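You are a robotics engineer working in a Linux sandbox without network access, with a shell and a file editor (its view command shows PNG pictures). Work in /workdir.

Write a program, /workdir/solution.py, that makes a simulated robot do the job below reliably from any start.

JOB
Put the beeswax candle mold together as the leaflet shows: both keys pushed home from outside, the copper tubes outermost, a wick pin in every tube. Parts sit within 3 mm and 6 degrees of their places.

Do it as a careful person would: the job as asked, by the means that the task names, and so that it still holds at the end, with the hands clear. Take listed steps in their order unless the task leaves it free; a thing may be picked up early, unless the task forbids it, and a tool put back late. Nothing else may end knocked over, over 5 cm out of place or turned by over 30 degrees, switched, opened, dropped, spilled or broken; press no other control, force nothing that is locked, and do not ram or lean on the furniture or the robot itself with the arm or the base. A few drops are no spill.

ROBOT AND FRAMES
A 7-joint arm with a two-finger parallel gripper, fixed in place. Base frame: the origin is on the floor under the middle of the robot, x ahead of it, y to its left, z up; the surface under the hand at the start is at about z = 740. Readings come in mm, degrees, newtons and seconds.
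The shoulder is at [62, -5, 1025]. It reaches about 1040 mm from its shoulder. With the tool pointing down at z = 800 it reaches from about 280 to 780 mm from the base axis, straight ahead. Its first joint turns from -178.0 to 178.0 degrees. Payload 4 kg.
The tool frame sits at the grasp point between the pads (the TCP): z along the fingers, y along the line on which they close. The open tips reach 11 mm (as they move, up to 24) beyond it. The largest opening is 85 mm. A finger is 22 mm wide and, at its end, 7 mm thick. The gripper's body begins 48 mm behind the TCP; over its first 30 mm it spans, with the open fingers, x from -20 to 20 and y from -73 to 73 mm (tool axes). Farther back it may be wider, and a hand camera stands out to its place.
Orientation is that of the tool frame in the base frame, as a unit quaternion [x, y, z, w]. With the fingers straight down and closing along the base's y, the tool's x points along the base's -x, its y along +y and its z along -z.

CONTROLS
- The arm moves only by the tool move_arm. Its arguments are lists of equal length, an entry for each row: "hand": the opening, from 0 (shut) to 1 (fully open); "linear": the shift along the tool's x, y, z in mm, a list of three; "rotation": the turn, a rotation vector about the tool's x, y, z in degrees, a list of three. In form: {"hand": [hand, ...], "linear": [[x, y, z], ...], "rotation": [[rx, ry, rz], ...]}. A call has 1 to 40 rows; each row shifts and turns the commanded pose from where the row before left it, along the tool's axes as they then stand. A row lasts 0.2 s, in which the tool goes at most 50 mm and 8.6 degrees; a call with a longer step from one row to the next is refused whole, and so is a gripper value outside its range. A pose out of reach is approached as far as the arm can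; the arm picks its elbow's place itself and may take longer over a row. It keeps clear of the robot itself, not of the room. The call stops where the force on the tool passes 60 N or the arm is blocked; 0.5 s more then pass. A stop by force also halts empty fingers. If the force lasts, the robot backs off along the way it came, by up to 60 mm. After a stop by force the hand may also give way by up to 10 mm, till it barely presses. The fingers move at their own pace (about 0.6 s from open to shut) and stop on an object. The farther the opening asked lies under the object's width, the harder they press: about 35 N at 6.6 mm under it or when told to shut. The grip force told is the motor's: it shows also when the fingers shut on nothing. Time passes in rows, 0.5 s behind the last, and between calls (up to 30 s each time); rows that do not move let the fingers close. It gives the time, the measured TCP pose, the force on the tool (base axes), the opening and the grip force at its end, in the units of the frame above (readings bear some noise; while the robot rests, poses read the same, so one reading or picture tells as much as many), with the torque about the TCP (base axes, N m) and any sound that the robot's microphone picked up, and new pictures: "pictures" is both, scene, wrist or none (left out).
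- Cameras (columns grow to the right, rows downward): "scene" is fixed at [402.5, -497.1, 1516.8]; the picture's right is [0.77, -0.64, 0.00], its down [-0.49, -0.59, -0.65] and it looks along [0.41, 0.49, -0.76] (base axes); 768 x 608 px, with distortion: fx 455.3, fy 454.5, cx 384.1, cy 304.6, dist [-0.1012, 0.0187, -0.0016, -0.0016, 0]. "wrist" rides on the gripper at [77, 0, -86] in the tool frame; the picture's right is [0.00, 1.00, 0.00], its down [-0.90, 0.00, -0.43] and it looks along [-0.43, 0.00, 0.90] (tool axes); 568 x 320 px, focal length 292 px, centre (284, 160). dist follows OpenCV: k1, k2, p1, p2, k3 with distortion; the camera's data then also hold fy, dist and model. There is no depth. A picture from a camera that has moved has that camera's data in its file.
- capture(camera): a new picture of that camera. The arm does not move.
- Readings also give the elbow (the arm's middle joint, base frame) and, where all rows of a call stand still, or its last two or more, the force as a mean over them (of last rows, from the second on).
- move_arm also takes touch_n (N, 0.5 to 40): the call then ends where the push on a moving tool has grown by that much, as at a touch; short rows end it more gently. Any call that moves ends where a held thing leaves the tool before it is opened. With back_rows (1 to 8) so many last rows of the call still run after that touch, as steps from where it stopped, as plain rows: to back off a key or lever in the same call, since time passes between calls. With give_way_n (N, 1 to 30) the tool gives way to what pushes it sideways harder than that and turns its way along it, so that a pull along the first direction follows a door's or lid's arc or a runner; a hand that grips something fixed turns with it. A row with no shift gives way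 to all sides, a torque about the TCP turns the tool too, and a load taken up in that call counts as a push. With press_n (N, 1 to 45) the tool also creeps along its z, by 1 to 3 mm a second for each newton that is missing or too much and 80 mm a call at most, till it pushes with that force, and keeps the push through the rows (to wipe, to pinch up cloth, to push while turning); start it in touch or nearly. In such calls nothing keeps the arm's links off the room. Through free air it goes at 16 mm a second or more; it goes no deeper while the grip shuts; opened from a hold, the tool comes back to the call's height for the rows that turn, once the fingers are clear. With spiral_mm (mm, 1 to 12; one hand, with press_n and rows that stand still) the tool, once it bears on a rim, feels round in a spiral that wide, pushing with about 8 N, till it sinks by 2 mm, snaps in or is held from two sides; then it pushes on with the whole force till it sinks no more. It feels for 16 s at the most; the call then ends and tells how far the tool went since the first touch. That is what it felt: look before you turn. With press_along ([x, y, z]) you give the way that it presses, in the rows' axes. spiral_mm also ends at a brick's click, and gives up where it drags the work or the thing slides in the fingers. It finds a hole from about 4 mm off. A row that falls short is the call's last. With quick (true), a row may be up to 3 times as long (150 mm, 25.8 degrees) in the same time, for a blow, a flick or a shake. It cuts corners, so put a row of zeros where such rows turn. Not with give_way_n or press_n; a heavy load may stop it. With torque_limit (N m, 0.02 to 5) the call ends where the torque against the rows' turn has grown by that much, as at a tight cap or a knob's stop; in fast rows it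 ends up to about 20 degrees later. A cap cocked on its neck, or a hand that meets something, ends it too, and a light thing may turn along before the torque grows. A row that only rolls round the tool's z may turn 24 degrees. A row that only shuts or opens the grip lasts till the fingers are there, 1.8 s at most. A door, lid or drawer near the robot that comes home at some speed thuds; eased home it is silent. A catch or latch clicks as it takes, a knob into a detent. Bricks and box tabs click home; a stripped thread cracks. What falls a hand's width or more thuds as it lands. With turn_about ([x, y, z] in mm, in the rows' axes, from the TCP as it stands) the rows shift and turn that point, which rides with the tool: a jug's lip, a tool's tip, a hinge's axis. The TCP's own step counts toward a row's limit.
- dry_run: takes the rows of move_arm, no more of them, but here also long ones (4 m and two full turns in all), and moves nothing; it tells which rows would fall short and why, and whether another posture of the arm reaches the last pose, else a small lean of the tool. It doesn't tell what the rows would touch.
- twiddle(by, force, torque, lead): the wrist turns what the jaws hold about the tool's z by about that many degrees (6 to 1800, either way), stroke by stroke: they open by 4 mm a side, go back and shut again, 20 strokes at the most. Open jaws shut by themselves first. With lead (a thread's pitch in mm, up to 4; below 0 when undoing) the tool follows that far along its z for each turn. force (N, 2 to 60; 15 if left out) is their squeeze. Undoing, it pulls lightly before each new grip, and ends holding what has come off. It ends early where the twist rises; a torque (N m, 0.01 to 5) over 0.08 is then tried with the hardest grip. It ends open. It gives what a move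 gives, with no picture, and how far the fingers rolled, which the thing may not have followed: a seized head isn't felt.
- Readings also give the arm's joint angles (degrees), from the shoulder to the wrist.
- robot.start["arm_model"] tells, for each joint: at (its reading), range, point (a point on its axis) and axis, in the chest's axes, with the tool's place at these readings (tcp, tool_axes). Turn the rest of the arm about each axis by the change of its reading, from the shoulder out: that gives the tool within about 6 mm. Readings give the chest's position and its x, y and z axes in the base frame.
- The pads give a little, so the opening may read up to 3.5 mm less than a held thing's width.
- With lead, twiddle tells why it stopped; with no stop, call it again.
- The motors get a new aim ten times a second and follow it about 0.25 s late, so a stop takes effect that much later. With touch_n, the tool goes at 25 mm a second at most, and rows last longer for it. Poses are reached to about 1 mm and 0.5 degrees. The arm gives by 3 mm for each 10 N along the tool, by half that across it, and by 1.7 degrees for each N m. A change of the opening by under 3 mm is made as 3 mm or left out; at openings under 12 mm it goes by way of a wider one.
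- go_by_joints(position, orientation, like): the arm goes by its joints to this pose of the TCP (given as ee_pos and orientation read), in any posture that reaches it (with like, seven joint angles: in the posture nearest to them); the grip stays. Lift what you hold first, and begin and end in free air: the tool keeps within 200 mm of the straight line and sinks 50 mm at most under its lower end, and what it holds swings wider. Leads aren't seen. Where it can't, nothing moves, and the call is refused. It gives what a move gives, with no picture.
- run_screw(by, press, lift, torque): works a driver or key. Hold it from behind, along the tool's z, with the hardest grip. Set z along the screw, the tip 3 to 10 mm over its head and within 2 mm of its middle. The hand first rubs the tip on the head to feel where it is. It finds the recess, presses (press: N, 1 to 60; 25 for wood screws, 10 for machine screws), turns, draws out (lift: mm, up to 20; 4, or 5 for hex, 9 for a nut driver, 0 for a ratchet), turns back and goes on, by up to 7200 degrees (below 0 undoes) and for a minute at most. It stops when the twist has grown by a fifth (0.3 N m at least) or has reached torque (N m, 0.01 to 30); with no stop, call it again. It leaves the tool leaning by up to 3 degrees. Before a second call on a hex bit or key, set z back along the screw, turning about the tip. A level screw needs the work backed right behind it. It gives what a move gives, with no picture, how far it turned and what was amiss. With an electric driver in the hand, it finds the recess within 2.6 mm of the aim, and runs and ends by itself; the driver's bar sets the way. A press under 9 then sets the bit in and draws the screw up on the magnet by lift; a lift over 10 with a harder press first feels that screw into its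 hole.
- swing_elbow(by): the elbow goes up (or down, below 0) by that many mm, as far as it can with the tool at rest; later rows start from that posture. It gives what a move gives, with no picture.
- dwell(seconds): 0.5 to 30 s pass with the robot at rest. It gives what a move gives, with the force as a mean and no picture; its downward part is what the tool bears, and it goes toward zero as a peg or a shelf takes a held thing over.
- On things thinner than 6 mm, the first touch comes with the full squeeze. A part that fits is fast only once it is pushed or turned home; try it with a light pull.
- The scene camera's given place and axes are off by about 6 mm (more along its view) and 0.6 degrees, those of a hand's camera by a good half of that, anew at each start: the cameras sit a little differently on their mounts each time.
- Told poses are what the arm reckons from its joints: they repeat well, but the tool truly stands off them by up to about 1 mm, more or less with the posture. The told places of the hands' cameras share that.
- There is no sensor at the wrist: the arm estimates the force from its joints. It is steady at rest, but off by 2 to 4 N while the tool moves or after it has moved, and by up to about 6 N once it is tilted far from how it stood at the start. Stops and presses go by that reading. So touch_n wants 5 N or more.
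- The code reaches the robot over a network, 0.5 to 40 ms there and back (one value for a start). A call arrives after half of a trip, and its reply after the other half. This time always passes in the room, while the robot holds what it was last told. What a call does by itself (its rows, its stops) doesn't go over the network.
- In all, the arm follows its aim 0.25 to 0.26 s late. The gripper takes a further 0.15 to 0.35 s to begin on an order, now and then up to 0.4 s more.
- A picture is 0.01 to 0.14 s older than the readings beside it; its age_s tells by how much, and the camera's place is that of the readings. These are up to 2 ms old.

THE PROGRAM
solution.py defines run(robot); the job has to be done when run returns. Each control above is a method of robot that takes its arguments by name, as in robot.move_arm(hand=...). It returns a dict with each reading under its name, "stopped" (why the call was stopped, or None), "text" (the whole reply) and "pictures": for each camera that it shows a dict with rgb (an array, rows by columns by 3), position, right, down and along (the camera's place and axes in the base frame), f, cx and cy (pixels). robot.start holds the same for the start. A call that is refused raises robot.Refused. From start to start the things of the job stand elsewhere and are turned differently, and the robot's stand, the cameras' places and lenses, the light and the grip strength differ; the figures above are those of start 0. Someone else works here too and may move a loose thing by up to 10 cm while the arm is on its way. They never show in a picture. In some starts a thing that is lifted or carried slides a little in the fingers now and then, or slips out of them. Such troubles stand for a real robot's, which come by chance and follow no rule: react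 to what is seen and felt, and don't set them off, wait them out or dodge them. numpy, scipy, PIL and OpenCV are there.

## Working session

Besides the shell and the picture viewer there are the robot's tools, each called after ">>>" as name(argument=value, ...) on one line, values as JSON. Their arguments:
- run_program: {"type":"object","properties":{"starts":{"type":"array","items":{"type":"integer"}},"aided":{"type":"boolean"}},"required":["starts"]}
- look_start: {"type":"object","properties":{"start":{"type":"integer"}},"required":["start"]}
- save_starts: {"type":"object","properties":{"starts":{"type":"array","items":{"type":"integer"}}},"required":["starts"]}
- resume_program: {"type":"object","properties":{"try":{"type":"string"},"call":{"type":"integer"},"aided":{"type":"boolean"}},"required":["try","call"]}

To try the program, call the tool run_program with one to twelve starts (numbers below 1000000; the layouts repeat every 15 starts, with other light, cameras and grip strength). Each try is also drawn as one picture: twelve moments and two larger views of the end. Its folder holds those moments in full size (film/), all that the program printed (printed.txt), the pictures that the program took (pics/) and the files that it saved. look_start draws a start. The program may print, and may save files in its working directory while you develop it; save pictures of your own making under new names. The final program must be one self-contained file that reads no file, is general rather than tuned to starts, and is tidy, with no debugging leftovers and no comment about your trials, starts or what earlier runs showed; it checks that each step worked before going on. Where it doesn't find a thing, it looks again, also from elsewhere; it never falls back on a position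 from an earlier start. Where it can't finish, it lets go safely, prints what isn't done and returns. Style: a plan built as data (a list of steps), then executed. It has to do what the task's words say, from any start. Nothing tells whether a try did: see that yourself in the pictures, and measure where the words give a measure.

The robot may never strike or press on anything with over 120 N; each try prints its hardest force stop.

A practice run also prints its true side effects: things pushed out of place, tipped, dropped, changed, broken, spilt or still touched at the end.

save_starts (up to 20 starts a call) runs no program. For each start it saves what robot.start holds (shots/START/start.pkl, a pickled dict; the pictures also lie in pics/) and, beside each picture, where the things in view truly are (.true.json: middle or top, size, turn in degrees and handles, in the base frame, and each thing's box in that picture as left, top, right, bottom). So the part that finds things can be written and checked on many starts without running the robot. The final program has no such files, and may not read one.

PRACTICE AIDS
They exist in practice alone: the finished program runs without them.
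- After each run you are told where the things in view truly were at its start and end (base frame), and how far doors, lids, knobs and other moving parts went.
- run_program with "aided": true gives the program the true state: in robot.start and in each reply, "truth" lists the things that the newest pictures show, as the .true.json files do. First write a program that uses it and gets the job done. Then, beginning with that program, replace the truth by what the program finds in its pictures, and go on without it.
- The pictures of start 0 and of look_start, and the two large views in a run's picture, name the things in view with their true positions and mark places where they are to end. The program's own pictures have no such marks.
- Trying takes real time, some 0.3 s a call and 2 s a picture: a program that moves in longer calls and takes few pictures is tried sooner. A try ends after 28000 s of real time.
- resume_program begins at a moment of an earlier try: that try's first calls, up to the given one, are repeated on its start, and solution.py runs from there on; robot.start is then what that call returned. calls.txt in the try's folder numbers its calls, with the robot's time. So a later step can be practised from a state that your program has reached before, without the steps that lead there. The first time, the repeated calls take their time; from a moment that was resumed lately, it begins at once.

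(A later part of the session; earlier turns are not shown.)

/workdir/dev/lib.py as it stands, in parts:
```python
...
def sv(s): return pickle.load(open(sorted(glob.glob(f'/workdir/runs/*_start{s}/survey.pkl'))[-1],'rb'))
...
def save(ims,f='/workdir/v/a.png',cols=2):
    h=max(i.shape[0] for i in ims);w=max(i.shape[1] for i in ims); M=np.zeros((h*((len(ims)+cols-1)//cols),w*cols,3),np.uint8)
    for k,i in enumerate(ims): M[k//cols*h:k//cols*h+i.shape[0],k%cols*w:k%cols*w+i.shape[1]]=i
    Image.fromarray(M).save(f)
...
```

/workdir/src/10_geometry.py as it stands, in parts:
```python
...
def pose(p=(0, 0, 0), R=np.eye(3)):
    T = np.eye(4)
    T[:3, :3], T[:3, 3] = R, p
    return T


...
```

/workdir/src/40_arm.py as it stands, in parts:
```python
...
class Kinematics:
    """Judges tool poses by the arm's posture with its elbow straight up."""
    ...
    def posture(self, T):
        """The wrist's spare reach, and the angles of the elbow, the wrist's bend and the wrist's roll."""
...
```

```bash
cd /workdir && cat src/40_arm.py src/50_plan.py src/60_sight.py dev/e5.py dev/lib.py dev/build.sh
```

```text
# ---------------------------------------------------------------- the arm

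DOWN = np.diag([1.0, -1.0, -1.0])
FULL_WIDTH = 85.0


def pointing(z, yaw):
    """Tool orientation with the fingers along z, leant there from straight down with the tool's x at this yaw."""
    return align(-Z, z) @ turn(Z, yaw) @ DOWN


class Kinematics:
    """Judges tool poses by the arm's posture with its elbow straight up."""

    def __init__(self, start):
        model = start["arm_model"]
        chest = pose(start["chest position"], np.array(start["chest axes"]).T)
        points = apply(chest, model["point"] + [model["tcp"]])
        self.shoulder = np.r_[points[0, :2], points[1, 2]]
        self.upper, self.fore, self.hand = np.linalg.norm(points[[3, 5, 7]] - points[[1, 3, 5]], axis=1)
        self.limits = np.array(model["range"])[[3, 5, 6], 1]

    def posture(self, T):
        """The wrist's spare reach, and the angles of the elbow, the wrist's bend and the wrist's roll."""
        to_wrist = T[:3, 3] - self.hand * T[:3, 2] - self.shoulder
        far = np.linalg.norm(to_wrist)
        spare = self.upper + self.fore - far
        far = np.clip(far, self.upper - self.fore + 1, self.upper + self.fore - 1)
        along = (far ** 2 + self.upper ** 2 - self.fore ** 2) / (2 * far)
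        out = unit(to_wrist)
        elbow = along * out + np.sqrt(self.upper ** 2 - along ** 2) * unit(Z - out[2] * out)
        forearm = far * out - elbow
        hinge = np.cross(T[:3, 2], forearm)
        return spare, angle(elbow, forearm), angle(forearm, T[:3, 2]), heading([hinge @ T[:3, 1], -hinge @ T[:3, 0]])

    def room(self, T):
        """How far the pose is from the nearest limit, counting a degree as a mm; below zero it is out of reach."""
        spare, *angles = self.posture(T)
        return min(spare - 8, angles[1] - 14, *(self.limits - np.abs(angles) - (6, 6, 14)))

    def yaw(self, T):
        """The tool's yaw, counted so that it runs on smoothly over the wrist's whole roll."""
        level = align(T[:3, 2], -Z) @ T[:3, 0]
        about = heading(T[:3, 3] - self.shoulder) + self.posture(T)[3]
        return about + wrap(heading(level) - about)

    def line(self, A, B, step=40.0):
        """Poses from just after A to B, a row apart, that never roll the wrist through its stop."""
        a, b = self.yaw(A), self.yaw(B)
        turning = abs(b - a) + angle(A[:3, 2], B[:3, 2])
        count = int(max(np.linalg.norm(B[:3, 3] - A[:3, 3]) / step, turning / 7.5)) + 1
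        return [pose(A[:3, 3] + u * (B[:3, 3] - A[:3, 3]),
                     pointing((1 - u) * A[:3, 2] + u * B[:3, 2], a + u * (b - a)))
                for u in np.arange(1, count + 1) / count]


class Arm:
    """Moves the tool through poses given in the base frame."""

    def __init__(self, robot):
        self.robot = robot
        self.kinematics = Kinematics(robot.start)
        self.read(robot.start)
        self.aim = self.tool
        self.opening = min(self.width, FULL_WIDTH)

    def read(self, reply):
        self.reply = reply
        self.tool = pose(reply["ee_pos"], Rotation.from_quat(reply["orientation"]).as_matrix())
        self.width = reply["width"]
        self.force = np.array(reply["contact_force"])

    def follow(self, poses, settle=0, picture=False, **options):
        """One row for each pose, then some at rest. Returns why the arm stopped early, or None."""
        poses = list(poses)
        poses += [poses[-1] if poses else self.aim] * settle
        while poses:
            batch, poses = poses[:40], poses[40:]
            rows = [inv(a) @ b for a, b in zip([self.aim] + batch, batch)]
            self.read(self.robot.move_arm(
                hand=[float(self.opening / FULL_WIDTH)] * len(rows),
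                linear=[r[:3, 3].tolist() for r in rows], rotation=[rotvec(r[:3, :3]).tolist() for r in rows],
                pictures="wrist" if picture and not poses else "none", **options))
            error = difference(self.tool, batch[-1])
            if self.reply["stopped"] or np.linalg.norm(error[:3]) > 6:
                self.aim = self.tool
                return self.reply["stopped"] or "fell short"
            self.aim = nudged(batch[-1], error * (0.5 if settle else 0.0))
        return None

    def move(self, *targets, step=40.0, **options):
        poses = []
        for a, b in zip((self.aim,) + targets, targets):
            poses += self.kinematics.line(a, b, step)
        return self.follow(poses, **options)

    def grip(self, opening):
        self.opening = float(np.clip(opening, 0, FULL_WIDTH))
        self.follow([self.aim])

    def unwind(self, T):
        """Goes to a high, free pose by the joints, into the posture with the elbow up."""
        like = [float(heading(T[:3, 3])), 20.0, 0.0, 85.0, 0.0, 60.0, float(self.kinematics.posture(T)[3])]
        self.read(self.robot.go_by_joints(position=T[:3, 3].tolist(), like=like,
                                          orientation=Rotation.from_matrix(T[:3, :3]).as_quat().tolist()))
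        self.aim = self.tool


# ---------------------------------------------------------------- planning

FREE = 25.0


def clearance(shape, poses, bodies, table):
    """For each pose, the shape's distance from the bodies and the table, up to FREE."""
    poses = np.float32(poses).reshape(-1, 4, 4)
    points = poses[:, :3, :3] @ shape.cloud.T + poses[:, :3, 3:]
    lows, highs = points.min(2), points.max(2)
    gaps = np.minimum(lows[:, 2] - table, FREE)
    for other, T in bodies:
        corners = apply(T, other.corners)
        low, high = corners.min(0) - FREE, corners.max(0) + FREE
        for k in np.flatnonzero(((lows < high) & (highs > low)).all(1)):
            near = points[k].T[((points[k].T > low) & (points[k].T < high)).all(1)]
            gaps[k] = other.distance(apply(inv(T), near)).min(initial=gaps[k])
    return gaps


class Planner:
    """Finds poses and ways for the hand among the things on the table."""

    def __init__(self, kinematics, things, table):
        self.kinematics, self.things, self.table = kinematics, things, table

    def bodies(self, *without):
        return [thing.body for thing in self.things if thing not in without]

    def gap(self, poses, width, bodies, load=None):
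        """For each tool pose, the room round the hand and its load (a shape and its pose in the hand)."""
        gaps = [clearance(finger_shape(round(width)), poses, bodies, self.table),
                clearance(WRIST, poses, bodies, self.table) - 5]
        if load:
            gaps.append(clearance(load[0], np.array(poses) @ load[1], bodies, self.table))
        return np.min(gaps, axis=0)

    def within_reach(self, T):
        """The pose, or else the nearest one in reach that lies level with it toward or away from the robot."""
        outward = unit((T[:3, 3] - self.kinematics.shoulder) * (1, 1, 0))
        tries = (shifted(T, outward * sign * by) for by in range(0, 200, 10) for sign in (-1, 1))
        return next((U for U in tries if self.kinematics.room(U) > 0), T)

    def route(self, A, B, width, bodies, load=None):
        """The waypoints of the lowest clear way from A to B."""
        def raised(T, height):
            return self.within_reach(shifted(T, (height - T[2, 3]) * Z)) if height > T[2, 3] + 1 else T

        middle = (A[:3, 3] + B[:3, 3]) / 2
        hub = pose(np.r_[500 * unit(middle[:2]), 1060], pointing(-Z, (self.kinematics.yaw(A) + self.kinematics.yaw(B)) / 2))
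        heights = np.arange(min(A[2, 3], B[2, 3]), max(A[2, 3], B[2, 3], 1100) + 30, 30)
        ways = [[raised(A, h), raised(B, h), B] for h in heights]
        ways += [[raised(A, h), hub, raised(B, h), B] for h in heights[::2]]
        needed = min(15, self.gap([A, B], width, bodies, load).min() - 1.5)
        best = (-np.inf, None)
        for way_points in ways:
            poses = [T for a, b in zip([A] + way_points, way_points) for T in self.kinematics.line(a, b, 16)]
            far = np.array([min(np.linalg.norm((T - end)[:3, 3]) for end in (A, B)) for T in poses])
            spare = min(min(self.kinematics.room(T) for T in poses[::2]) / 4 + 1.5,
                        (self.gap(poses, width, bodies, load) - np.minimum(needed + far / 4, 18)).min())
            if spare >= 0:
                return way_points
            best = max(best, (spare, way_points), key=lambda pair: pair[0])
        if best[0] < -10:
            raise Trouble("no clear way for the hand")
        return best[1]

    def viewpoint(self, points, distance, like, view, bodies, load=None, seen_from=(), side=None):
        """A tool pose near `like` whose camera shows the points well, and from elsewhere than those eyes did.
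        `view` is any picture taken with the hand as it is now; `side` is a wished direction toward the camera."""
        centre, camera = points.mean(0), inv(view.tool) @ view.camera
        cover = view.cover([(load[0], view.tool @ load[1])] if load else [])
        sight = camera[:3, :3] @ unit([0, -0.14, 1])
        directions = [Z] + [turn(Z, a) @ turn(Y, lean) @ Z for lean in (18, 36) for a in range(0, 360, 45)]
        options = []
        for direction in directions:
            eye = centre + distance * direction
            open_to = np.ones(len(points), bool)
            for shape, T in bodies:
                if np.linalg.norm(np.cross(T[:3, 3] - centre, direction)) < shape.radius + np.ptp(points, axis=0).max():
                    for solid in shape.solids:
                        open_to &= ~solid.hides(apply(inv(T), points), apply(inv(T), eye))
            cost = sum(max(0, 40 - angle(direction, other - centre)) / 40 for other in seen_from)
            cost += 0 if side is None else angle(direction, side) / 25
            for yaw in heading(like[:3, 0]) + np.arange(0, 360, 30):
                R = pointing(-Z, yaw)
                R = align(R @ sight, -direction) @ R
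                T = pose(eye - R @ camera[:3, 3], R)
                if angle(R[:, 2], -Z) < 52 and self.kinematics.room(T) > 10:
                    shown = (view.seen(apply(view.tool @ inv(T), points), cover)[0] & open_to).mean()
                    turning = abs(self.kinematics.yaw(T) - self.kinematics.yaw(like)) + angle(R[:, 2], like[:3, 2])
                    options.append((cost - 3 * shown + turning / 250, T))
        for _, T in sorted(options, key=lambda option: option[0]):
            if self.gap([T], view.width, bodies, load)[0] > 17:
                return T
        if distance > 450:
            raise Trouble("no place to look from")
        return self.viewpoint(points, distance + 50, like, view, bodies, load, seen_from, side)


# ---------------------------------------------------------------- looking

TABLE = 740.0
SURVEY = [(470, 540, 22), (470, 290, 22), (470, 40, 22), (470, -230, 22),
          (580, -330, 45), (580, -60, 45), (580, 200, 45), (560, 450, 45)]  # x, y and outward lean of the tool


class Bench:
    """The robot at its table: what it knows of the things there, and how it moves and looks among them."""

    def __init__(self, robot):
        self.arm = Arm(robot)
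        self.things, self.mount = [], [np.eye(4)]
        self.planner = Planner(self.arm.kinematics, self.things, TABLE)
        self.bodies = self.planner.bodies
        self.held = self.hold = self.view = self.table_top = None

    def one(self, kind):
        return next((thing for thing in self.things if thing.kind == kind), None)

    @property
    def load(self):
        return self.held and (self.held.shape, self.hold)

    def picture(self):
        reply = self.arm.reply
        if "wrist" not in (reply.get("pictures") or {}):
            self.arm.follow([], settle=1, picture=True)
        self.view = View(self.arm.reply["pictures"]["wrist"], self.arm.tool, self.arm.width, self.mount)
        return self.view

    def go(self, T):
        """Takes the hand to a pose by a clear way and returns the picture from there."""
        way_points = self.planner.route(self.arm.aim, T, self.arm.width, self.bodies(self.held), self.load)
        stop = self.arm.move(*way_points, step=30 if self.held else 40, settle=2, picture=True)
        if stop:
            raise Trouble(f"the arm stopped on its way: {stop}")
        return self.picture()

    def look(self, points, distance, without=(), like=None, seen_from=(), side=None):
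        return self.go(self.planner.viewpoint(
            points, distance, self.arm.aim if like is None else like, self.view, self.bodies(self.held, *without),
            self.load, [view.camera[:3, 3] for view in seen_from], side))

    def look_round(self, thing, distance, sides):
        """Pictures of a level thing and the ground round it, from the sides at these angles to its x axis."""
        points = apply(thing.pose, thing.shape.skin[0][:60] * (1.3, 1.3, 1))
        return [self.look(points, distance, self.things, side=thing.pose[:3, :3] @ turn(Z, a) @ turn(Y, 30) @ Z)
                for a in sides]

    def overview(self):
        """Pictures of the whole table from high above."""
        poses = [pose((x, y, 1080), pointing(turn(Z, y / 20) @ turn(Y, -lean) @ -Z, y / 20)) for x, y, lean in SURVEY]
        self.arm.move(pose(np.r_[self.arm.aim[:2, 3], max(1080, self.arm.aim[2, 3])], self.arm.aim[:3, :3]))
        self.arm.unwind(poses[0])
        views = []
        for T in poses:
            self.arm.move(T, settle=2, picture=True)
            views.append(self.picture())
        return views


import pickle,time
def run(robot):
    B=Bench(robot); out=[robot.start]; pic=B.picture
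    def picture():
        v=pic(); out.append(B.arm.reply); K=B.arm.kinematics
        if 'out of reach' in B.arm.reply['text'] or np.abs(B.arm.reply['joint angles'][2])>45: print(len(out),B.arm.reply['joint angles'],round(K.room(B.arm.tool)))
        return v
    B.picture=picture
    views=B.overview(); t=time.time()
    area=table_top([(v,v.cover([])) for v in views],TABLE)
    for k in('base','leaflet','rack','tray'):
        r=search(k,views,B.bodies(),[],area,TABLE,1)
        B.things.append(Thing(k,r[0][1])); print(k,round(r[0][0],2),end=' ')
    B.things.append(Thing('bin',flat(550,450,800,90))); B.things.append(Thing('bin',flat(550,-200,790,90)))
    B.look_round(B.one('base'),300,(0,90,180,270))
    B.look_round(B.one('rack'),350,(0,90,180,270))
    B.look_round(B.one('tray'),380,(200,320,90))
    print(round(time.time()-t),robot.start['joint angles'])
    pickle.dump(out,open('survey.pkl','wb'))
import glob,pickle,sys,time,os
from PIL import Image
for _f in sorted(glob.glob('/workdir/src/*.py')): exec(compile(open(_f).read(),_f,'exec'))
np.set_printoptions(precision=2,suppress=True,linewidth=170)
def sv(s): return pickle.load(open(sorted(glob.glob(f'/workdir/runs/*_start{s}/survey.pkl'))[-1],'rb'))
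def mkview(r,mount,cam='wrist'):
    return View(r['pictures'][cam],pose(r['ee_pos'],Rotation.from_quat(r['orientation']).as_matrix()),r['width'],mount)
def save(ims,f='/workdir/v/a.png',cols=2):
    h=max(i.shape[0] for i in ims);w=max(i.shape[1] for i in ims); M=np.zeros((h*((len(ims)+cols-1)//cols),w*cols,3),np.uint8)
    for k,i in enumerate(ims): M[k//cols*h:k//cols*h+i.shape[0],k%cols*w:k%cols*w+i.shape[1]]=i
    Image.fromarray(M).save(f)
def overlay(v,bodies,scale=2,crop=None,fingers=False,free=False):
    im=cv2.resize(v.rgb,None,fx=scale,fy=scale,interpolation=cv2.INTER_CUBIC)
    for k,(sh,T) in enumerate(bodies):
        cov=np.full(v.rgb.shape[:2],FAR) if free else v.cover([b for j,b in enumerate(bodies) if j!=k])
        for u in (v.edges(sh,T,cov)[1]+.5)*scale-.5:
            if np.abs(u).max()<5000: cv2.circle(im,(int(round(u[0])),int(round(u[1]))),1 if scale>1.6 else 0,(0,255,255),-1)
    if fingers:
        m=cv2.resize((v.render([(finger_shape(round(v.width)),v.tool)])<FAR).astype(np.uint8),None,fx=scale,fy=scale)
        im[cv2.morphologyEx(m,cv2.MORPH_GRADIENT,np.ones((2,2)))>0]=(255,0,255)
    if crop is not None: im=im[int(crop[1]*scale):int(crop[3]*scale),int(crop[0]*scale):int(crop[2]*scale)]
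    return im
GOOD=[15,16,19,20,21,22,23,24,25,26,27,28,29]
KIND={'mold base':'base','sealing strip':'strip','mold end':'end','mold top':'top','locking key':'key','pewter tube':'pewter','copper tube':'copper','wick pin':'pin'}
def truths(replies):
    out=[]
    for r in replies:
        for t in r.get('truth') or []:
            if t['name'] in KIND and not any(o['name']==t['name'] and np.linalg.norm(np.subtract(o['centre'],t['centre']))<8 for o in out): out.append(t)
    return out
def true_bodies(tr):
    """rough poses from truth lists: [(kind,T,exact)]"""
    out=[]
    for t in tr:
        k=KIND[t['name']]; T=flat(*t['centre'],t['yaw']); out.append((k,T,t['tilt']))
    e=[T for k,T,_ in out if k=='end']
    if len(e)==2:
        yaw=heading(e[0][:3,0])+90; c=(e[0][:3,3]+e[1][:3,3])/2-turn(Z,yaw)@[45,-72,0]; out.append(('tray',flat(c[0],c[1],740,yaw),0))
    p=np.array([T[:3,3] for k,T,_ in out if k=='pin'])
    if len(p)>=4:
        p=p[np.argsort(p[:,0])]; near=p[:3]; near=near[np.argsort(near[:,1])]; yaw=heading(near[2]-near[0])-90
        c=near.mean(0)-turn(Z,yaw)@[40,0,0]; out.append(('rack',flat(c[0],c[1],740,yaw),0))
    return out
#!/bin/sh
# build.sh [extra dev files] -> solution.py
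cd /workdir; cat src/*.py "$@" > solution.py
```

```bash
cd /workdir && sed -i 's/(580, -330, 45), (580, -60, 45), (580, 200, 45), (560, 450, 45)/(580, -330, 40), (580, -60, 40), (580, 200, 40), (560, 450, 40)/' src/60_sight.py && sh dev/build.sh dev/e5.py && ls runs | tail -5
```

```text
007_start25
007_start26
008_start27
008_start28
008_start29
```

>>> run_program(starts=[30,32], aided=true)

```text
start 30: the program ran to its end; ended at 79 s after 21 calls; force stops 0; side effects: none; picture: runs/009_start30/film.png
truly, at the start (base frame, mm): mold base middle [589.0, 135.0, 752.0], turned -40.0 degrees; sealing strip middle [625.0, 427.0, 758.0], turned 0.0 degrees; mold end middle [580.0, 363.0, 816.0], turned -90.0 degrees; locking key middle [599.0, 303.0, 750.0], turned -122.0 degrees; mold end middle [680.0, 363.0, 816.0], turned -90.0 degrees; locking key middle [496.0, 417.0, 758.0], turned -77.0 degrees; mold top middle [571.0, 545.0, 759.0], turned -164.0 degrees; copper tube middle [506.0, -198.0, 802.0], turned -87.0 degrees; wick pin middle [648.0, -121.0, 803.0], turned -87.0 degrees; pewter tube middle [472.0, -28.0, 751.0], turned 114.0 degrees; wick pin middle [652.0, -191.0, 803.0], turned -87.0 degrees; pewter tube middle [510.0, -268.0, 802.0], turned -87.0 degrees; wick pin middle [656.0, -261.0, 803.0], turned -87.0 degrees; pewter tube middle [571.0, -194.0, 802.0], turned -87.0 degrees; wick pin middle [712.0, -117.0, 803.0], turned -87.0 degrees; pewter tube middle [575.0, -264.0, 802.0], turned -87.0 degrees
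truly, at the end (base frame, mm): mold base middle [589.0, 135.0, 752.0], turned -40.0 degrees; sealing strip middle [625.0, 427.0, 758.0], turned 0.0 degrees; mold end middle [580.0, 363.0, 816.0], turned -90.0 degrees; locking key middle [599.0, 303.0, 750.0], turned -122.0 degrees; mold end middle [680.0, 363.0, 816.0], turned -90.0 degrees; locking key middle [496.0, 417.0, 758.0], turned -77.0 degrees; mold top middle [571.0, 545.0, 759.0], turned -164.0 degrees; copper tube middle [506.0, -198.0, 802.0], turned -87.0 degrees; pewter tube middle [472.0, -28.0, 751.0], turned 114.0 degrees; pewter tube middle [510.0, -268.0, 802.0], turned -87.0 degrees; pewter tube middle [571.0, -194.0, 802.0], turned -87.0 degrees; pewter tube middle [575.0, -264.0, 802.0], turned -87.0 degrees; copper tube middle [547.0, -322.0, 751.0], turned -95.0 degrees; frame board middle [585.0, 435.0, 753.0], turned -90.0 degrees
5 [20.5, 13.2, 69.2, 97.1, -27.9, 62.3, 44.5] 43
6 [-1.0, 24.3, 56.7, 93.3, -58.0, 49.2, 63.6] 21
7 [48.9, 7.5, 65.5, 110.1, -28.8, 29.8, 31.5] 13
8 [78.7, 16.6, 66.5, 103.8, -18.8, 30.4, 3.9] 17
9 [82.7, 34.0, 57.7, 80.6, -26.2, 40.9, -3.6] 27
base 0.79 leaflet 0.73 rack 0.64 tray 0.48 10 [96.1, 43.8, 68.8, 127.7, -10.7, 9.5, 0.5] 13
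46 [117.3, -45.9, 78.9, 91.6, 45.2, 96.8, 143.7]

start 32: the program ran to its end; ended at 82 s after 21 calls; force stops 0; side effects: none; picture: runs/009_start32/film.png
truly, at the start (base frame, mm): mold base middle [614.0, 192.0, 752.0], turned -76.0 degrees; sealing strip middle [575.0, 477.0, 758.0], turned 0.0 degrees; mold end middle [530.0, 413.0, 816.0], turned -90.0 degrees; locking key middle [442.0, 335.0, 750.0], turned -126.0 degrees; mold end middle [630.0, 413.0, 816.0], turned -90.0 degrees; locking key middle [456.0, 407.0, 758.0], turned 175.0 degrees; mold top middle [500.0, 595.0, 759.0], turned 21.0 degrees; copper tube middle [429.0, -131.0, 802.0], turned -90.0 degrees; wick pin middle [576.0, -64.0, 803.0], turned -90.0 degrees; pewter tube middle [381.0, -159.0, 751.0], turned -177.0 degrees; wick pin middle [575.0, -134.0, 803.0], turned -90.0 degrees; pewter tube middle [428.0, -201.0, 802.0], turned -90.0 degrees; wick pin middle [575.0, -204.0, 803.0], turned -90.0 degrees; pewter tube middle [494.0, -132.0, 802.0], turned -90.0 degrees; wick pin middle [641.0, -64.0, 803.0], turned -90.0 degrees; pewter tube middle [731.0, -198.0, 751.0], turned 75.0 degrees
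truly, at the end (base frame, mm): mold base middle [614.0, 192.0, 752.0], turned -76.0 degrees; sealing strip middle [575.0, 477.0, 758.0], turned 0.0 degrees; mold end middle [530.0, 413.0, 816.0], turned -90.0 degrees; locking key middle [442.0, 335.0, 750.0], turned -126.0 degrees; mold end middle [630.0, 413.0, 816.0], turned -90.0 degrees; locking key middle [456.0, 407.0, 758.0], turned 175.0 degrees; mold top middle [500.0, 595.0, 759.0], turned 21.0 degrees; copper tube middle [429.0, -131.0, 802.0], turned -90.0 degrees; wick pin middle [576.0, -64.0, 803.0], turned -90.0 degrees; pewter tube middle [381.0, -159.0, 751.0], turned -177.0 degrees; wick pin middle [575.0, -134.0, 803.0], turned -90.0 degrees; pewter tube middle [428.0, -201.0, 802.0], turned -90.0 degrees; wick pin middle [575.0, -204.0, 803.0], turned -90.0 degrees; pewter tube middle [494.0, -132.0, 802.0], turned -90.0 degrees; wick pin middle [641.0, -64.0, 803.0], turned -90.0 degrees; pewter tube middle [731.0, -198.0, 751.0], turned 75.0 degrees
5 [21.0, 12.8, 69.8, 97.8, -28.2, 61.6, 44.9] 42
6 [-0.6, 24.5, 57.2, 93.1, -57.6, 49.4, 62.6] 21
7 [49.7, 7.4, 66.0, 110.5, -28.4, 29.3, 31.3] 12
8 [79.0, 16.5, 66.8, 104.1, -19.5, 30.3, 5.2] 17
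9 [83.4, 34.4, 58.8, 81.0, -27.3, 40.7, -3.1] 27
base 0.64 leaflet 0.64 rack 0.34 tray 0.41 10 [64.1, 40.2, 54.2, 86.7, -19.8, 56.2, 16.2] 42
14 [74.4, 18.6, 93.3, 120.6, -11.9, 36.9, -62.4] 20
16 [19.5, 43.1, 47.6, 62.5, -14.1, 88.2, -33.6] 23
17 [72.3, 51.5, 64.9, 100.7, 6.4, 54.9, -67.5] 37
18 [109.3, 54.0, 47.2, 76.2, 16.9, 62.3, -125.4] 13
51 [51.0, 14.2, -0.1, 95.3, 0.1, 70.5, 128.8]
```

```bash
cd /workdir && cat > dev/t8.py <<'E'
import sys; sys.path.insert(0,'/workdir/dev')
from lib import *
for s in sys.argv[1:]:
    R=sv(int(s)); K=Kinematics(R[0])
    for i,r in enumerate(R):
        T=pose(r['ee_pos'],Rotation.from_quat(r['orientation']).as_matrix())
        print(i,r['t'],np.round(r['ee_pos']),np.round(r['joint angles']),np.round(K.posture(T)),np.round(r['elbow']),'REACH' if 'out of reach' in r['text'] else '')
E
python dev/t8.py 30 32; cat runs/009_start30/calls.txt | cut -c1-200 | head -8; python - <<'E'
import sys; sys.path.insert(0,'/workdir/dev')
from lib import *
R=sv(30); save([r['pictures']['wrist']['rgb'] for r in R[1:]],cols=3)
E
```

```text
0 0.0 [ 454.  -72. 1055.] [117. -46.  79.  92.  45.  97. 144.] [ 210.   90.   77. -170.] [ 206. -260. 1322.] 
1 11.5 [ 470.  540. 1081.] [ 70.  39.  30.  50. -11.  73. -22.] [ 66.  50.  73. -33.] [ 158.  251. 1348.] 
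2 13.8 [ 469.  290. 1080.] [ 69.  13.  35.  92.   0.  57. -21.] [212.  91.  58. -31.] [ 102.   89. 1434.] 
3 16.1 [ 469.   40. 1080.] [ 53.  -3.  44. 107.   6.  54.  -9.] [284. 106.  53.  -6.] [  54.  -20. 1445.] 
4 18.5 [ 470. -230. 1081.] [ 20.  13.  69.  97. -28.  62.  44.] [235.  95.  57.  27.] [ 159.   27. 1433.] 
5 20.2 [ 580. -330. 1080.] [ -1.  24.  57.  93. -58.  49.  64.] [219.  92.  35.  41.] [ 238.  -12. 1406.] 
6 22.6 [ 580.  -60. 1080.] [ 49.   8.  66. 110. -29.  30.  32.] [298. 109.  27.  12.] [ 107.   40. 1441.] 
7 24.9 [ 581.  200. 1081.] [ 79.  17.  66. 104. -19.  30.   4.] [266. 102.  31. -33.] [  94.  122. 1426.] 
8 27.2 [ 560.  450. 1080.] [ 83.  34.  58.  81. -26.  41.  -4.] [164.  79.  41. -42.] [  99.  237. 1371.] 
9 39.9 [475. 182. 896.] [ 96.  44.  69. 128. -11.  10.   0.] [389. 126.  42. -86.] [  38.  295. 1324.] 
10 43.9 [519.  53. 918.] [-18.  20.  -7. 122. -61.  30. 106.] [369. 122.  32. 108.] [ 198.  -51. 1419.] 
11 46.8 [638.  15. 909.] [-12.  56.   7.  53. -36.  93.  52.] [74. 53. 91. 49.] [ 401.  -79. 1258.] 
12 50.0 [614. 130. 947.] [ 18.  42.  13.  64. -11.  78.  50.] [109.  64.  77.  45.] [ 329.   81. 1339.] 
13 53.0 [ 633. -171. 1010.] [-11.  46.  16.  45. -12.  93.  78.] [55. 45. 93. 72.] [ 354.  -64. 1319.] 
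14 55.8 [601. -81. 989.] [10. 34. 16. 74. 10. 71. 85.] [142.  73.  73.  79.] [ 293.   37. 1373.] 
15 58.5 [ 527. -235.  995.] [-40.  29.   3.  83. -29.  69. 143.] [179.  83.  69. 142.] [ 214. -135. 1392.] 
16 64.3 [ 580. -297.  985.] [-29.  49.  32.  50. -43.  97. -10.] [ 66.  49.  90. -20.] [ 338. -160. 1297.] 
17 69.7 [475. 480. 995.] [  79.   53.   45.   49.   -4.   83. -114.] [  63.   48.   87. -131.] [ 131.  330. 1276.] 
18 75.7 [662. 290. 962.] [  6.  58.  -8.  41. -33.  87.  33.] [46. 41. 88. 35.] [ 415.   34. 1248.] 
19 78.7 [ 484.  468. 1001.] [ 71.  37.  22.  70.  10.  61. -18.] [126.  69.  64. -28.] [ 151.  241. 1358.] 
0 0.0 [ 310.  311. 1018.] [ 51.  14.  -0.  95.   0.  70. 129.] [234.  95.  70. 129.] [ 129.   77. 1433.] 
1 10.3 [ 470.  540. 1080.] [ 70.  39.  29.  51. -10.  73. -22.] [ 66.  50.  73. -32.] [ 158.  250. 1349.] 
2 12.6 [ 470.  290. 1079.] [ 68.  13.  34.  92.   0.  57. -21.] [212.  90.  58. -31.] [ 103.   89. 1434.] 
3 15.0 [ 470.   40. 1080.] [ 52.  -3.  44. 107.   5.  53.  -9.] [284. 106.  53.  -6.] [  53.  -20. 1445.] 
4 17.3 [ 469. -231. 1081.] [ 21.  13.  70.  98. -28.  62.  45.] [238.  96.  56.  28.] [ 156.   27. 1434.] 
5 19.1 [ 580. -329. 1080.] [ -1.  24.  57.  93. -58.  49.  63.] [217.  92.  35.  39.] [ 239.  -10. 1405.] 
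6 21.4 [ 580.  -59. 1080.] [ 50.   7.  66. 110. -28.  29.  31.] [299. 109.  26.  11.] [ 106.   40. 1441.] 
7 23.7 [ 579.  200. 1079.] [ 79.  16.  67. 104. -20.  30.   5.] [268. 103.  31. -32.] [  93.  121. 1426.] 
8 26.0 [ 560.  451. 1079.] [ 83.  34.  59.  81. -27.  41.  -3.] [165.  79.  41. -43.] [  96.  240. 1369.] 
9 40.9 [566. 220. 942.] [ 64.  40.  54.  87. -20.  56.  16.] [190.  85.  56. -16.] [ 187.  244. 1343.] 
10 46.7 [532. 179. 936.] [ 33.  22.  10. 104.   6.  37. 151.] [274. 104.  38. 145.] [ 197.   81. 1414.] 
11 53.0 [582.  33. 885.] [-21.  46.   4.  93. -58.  70. 112.] [221.  92.  68. 111.] [ 343. -113. 1315.] 
12 57.0 [624. 171. 951.] [ 30.  44.  32.  62. -25.  80.   9.] [101.  62.  76.  -5.] [ 320.  142. 1323.] 
13 61.8 [456. -89. 995.] [ 74.  19.  93. 121. -12.  37. -62.] [ 350.  119.   40. -104.] [ 109.  132. 1422.] 
14 64.8 [ 536. -242.  990.] [-16.  45.  45.  62. -41.  99. -35.] [ 98.  60.  90. -52.] [ 347.  -90. 1319.] 
15 68.2 [ 588.  -96. 1006.] [ 20.  43.  48.  62. -14.  88. -34.] [101.  61.  88. -54.] [ 337.   90. 1329.] 
16 71.0 [507.  37. 942.] [ 72.  52.  65. 101.   6.  55. -68.] [ 252.   99.   74. -108.] [ 170.  314. 1282.] 
17 75.0 [334. 516. 947.] [ 109.   54.   47.   76.   17.   62. -125.] [ 148.   75.   77. -148.] [ -46.  326. 1269.] 
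18 78.7 [604. 387. 995.] [ 28.  55.   7.  31. -26.  95. -53.] [ 25.  30.  94. -55.] [ 369.  157. 1263.] 
19 82.5 [ 419.  541. 1000.] [ 79.  49.  22.  50.  15.  79. -58.] [ 67.  50.  83. -66.] [ 124.  311. 1300.] 
1 1.2 s move_arm
2 10.3 s go_by_joints
3 11.5 s move_arm
4 13.8 s move_arm
5 16.1 s move_arm
6 18.5 s move_arm
7 20.2 s move_arm
8 22.6 s move_arm
```

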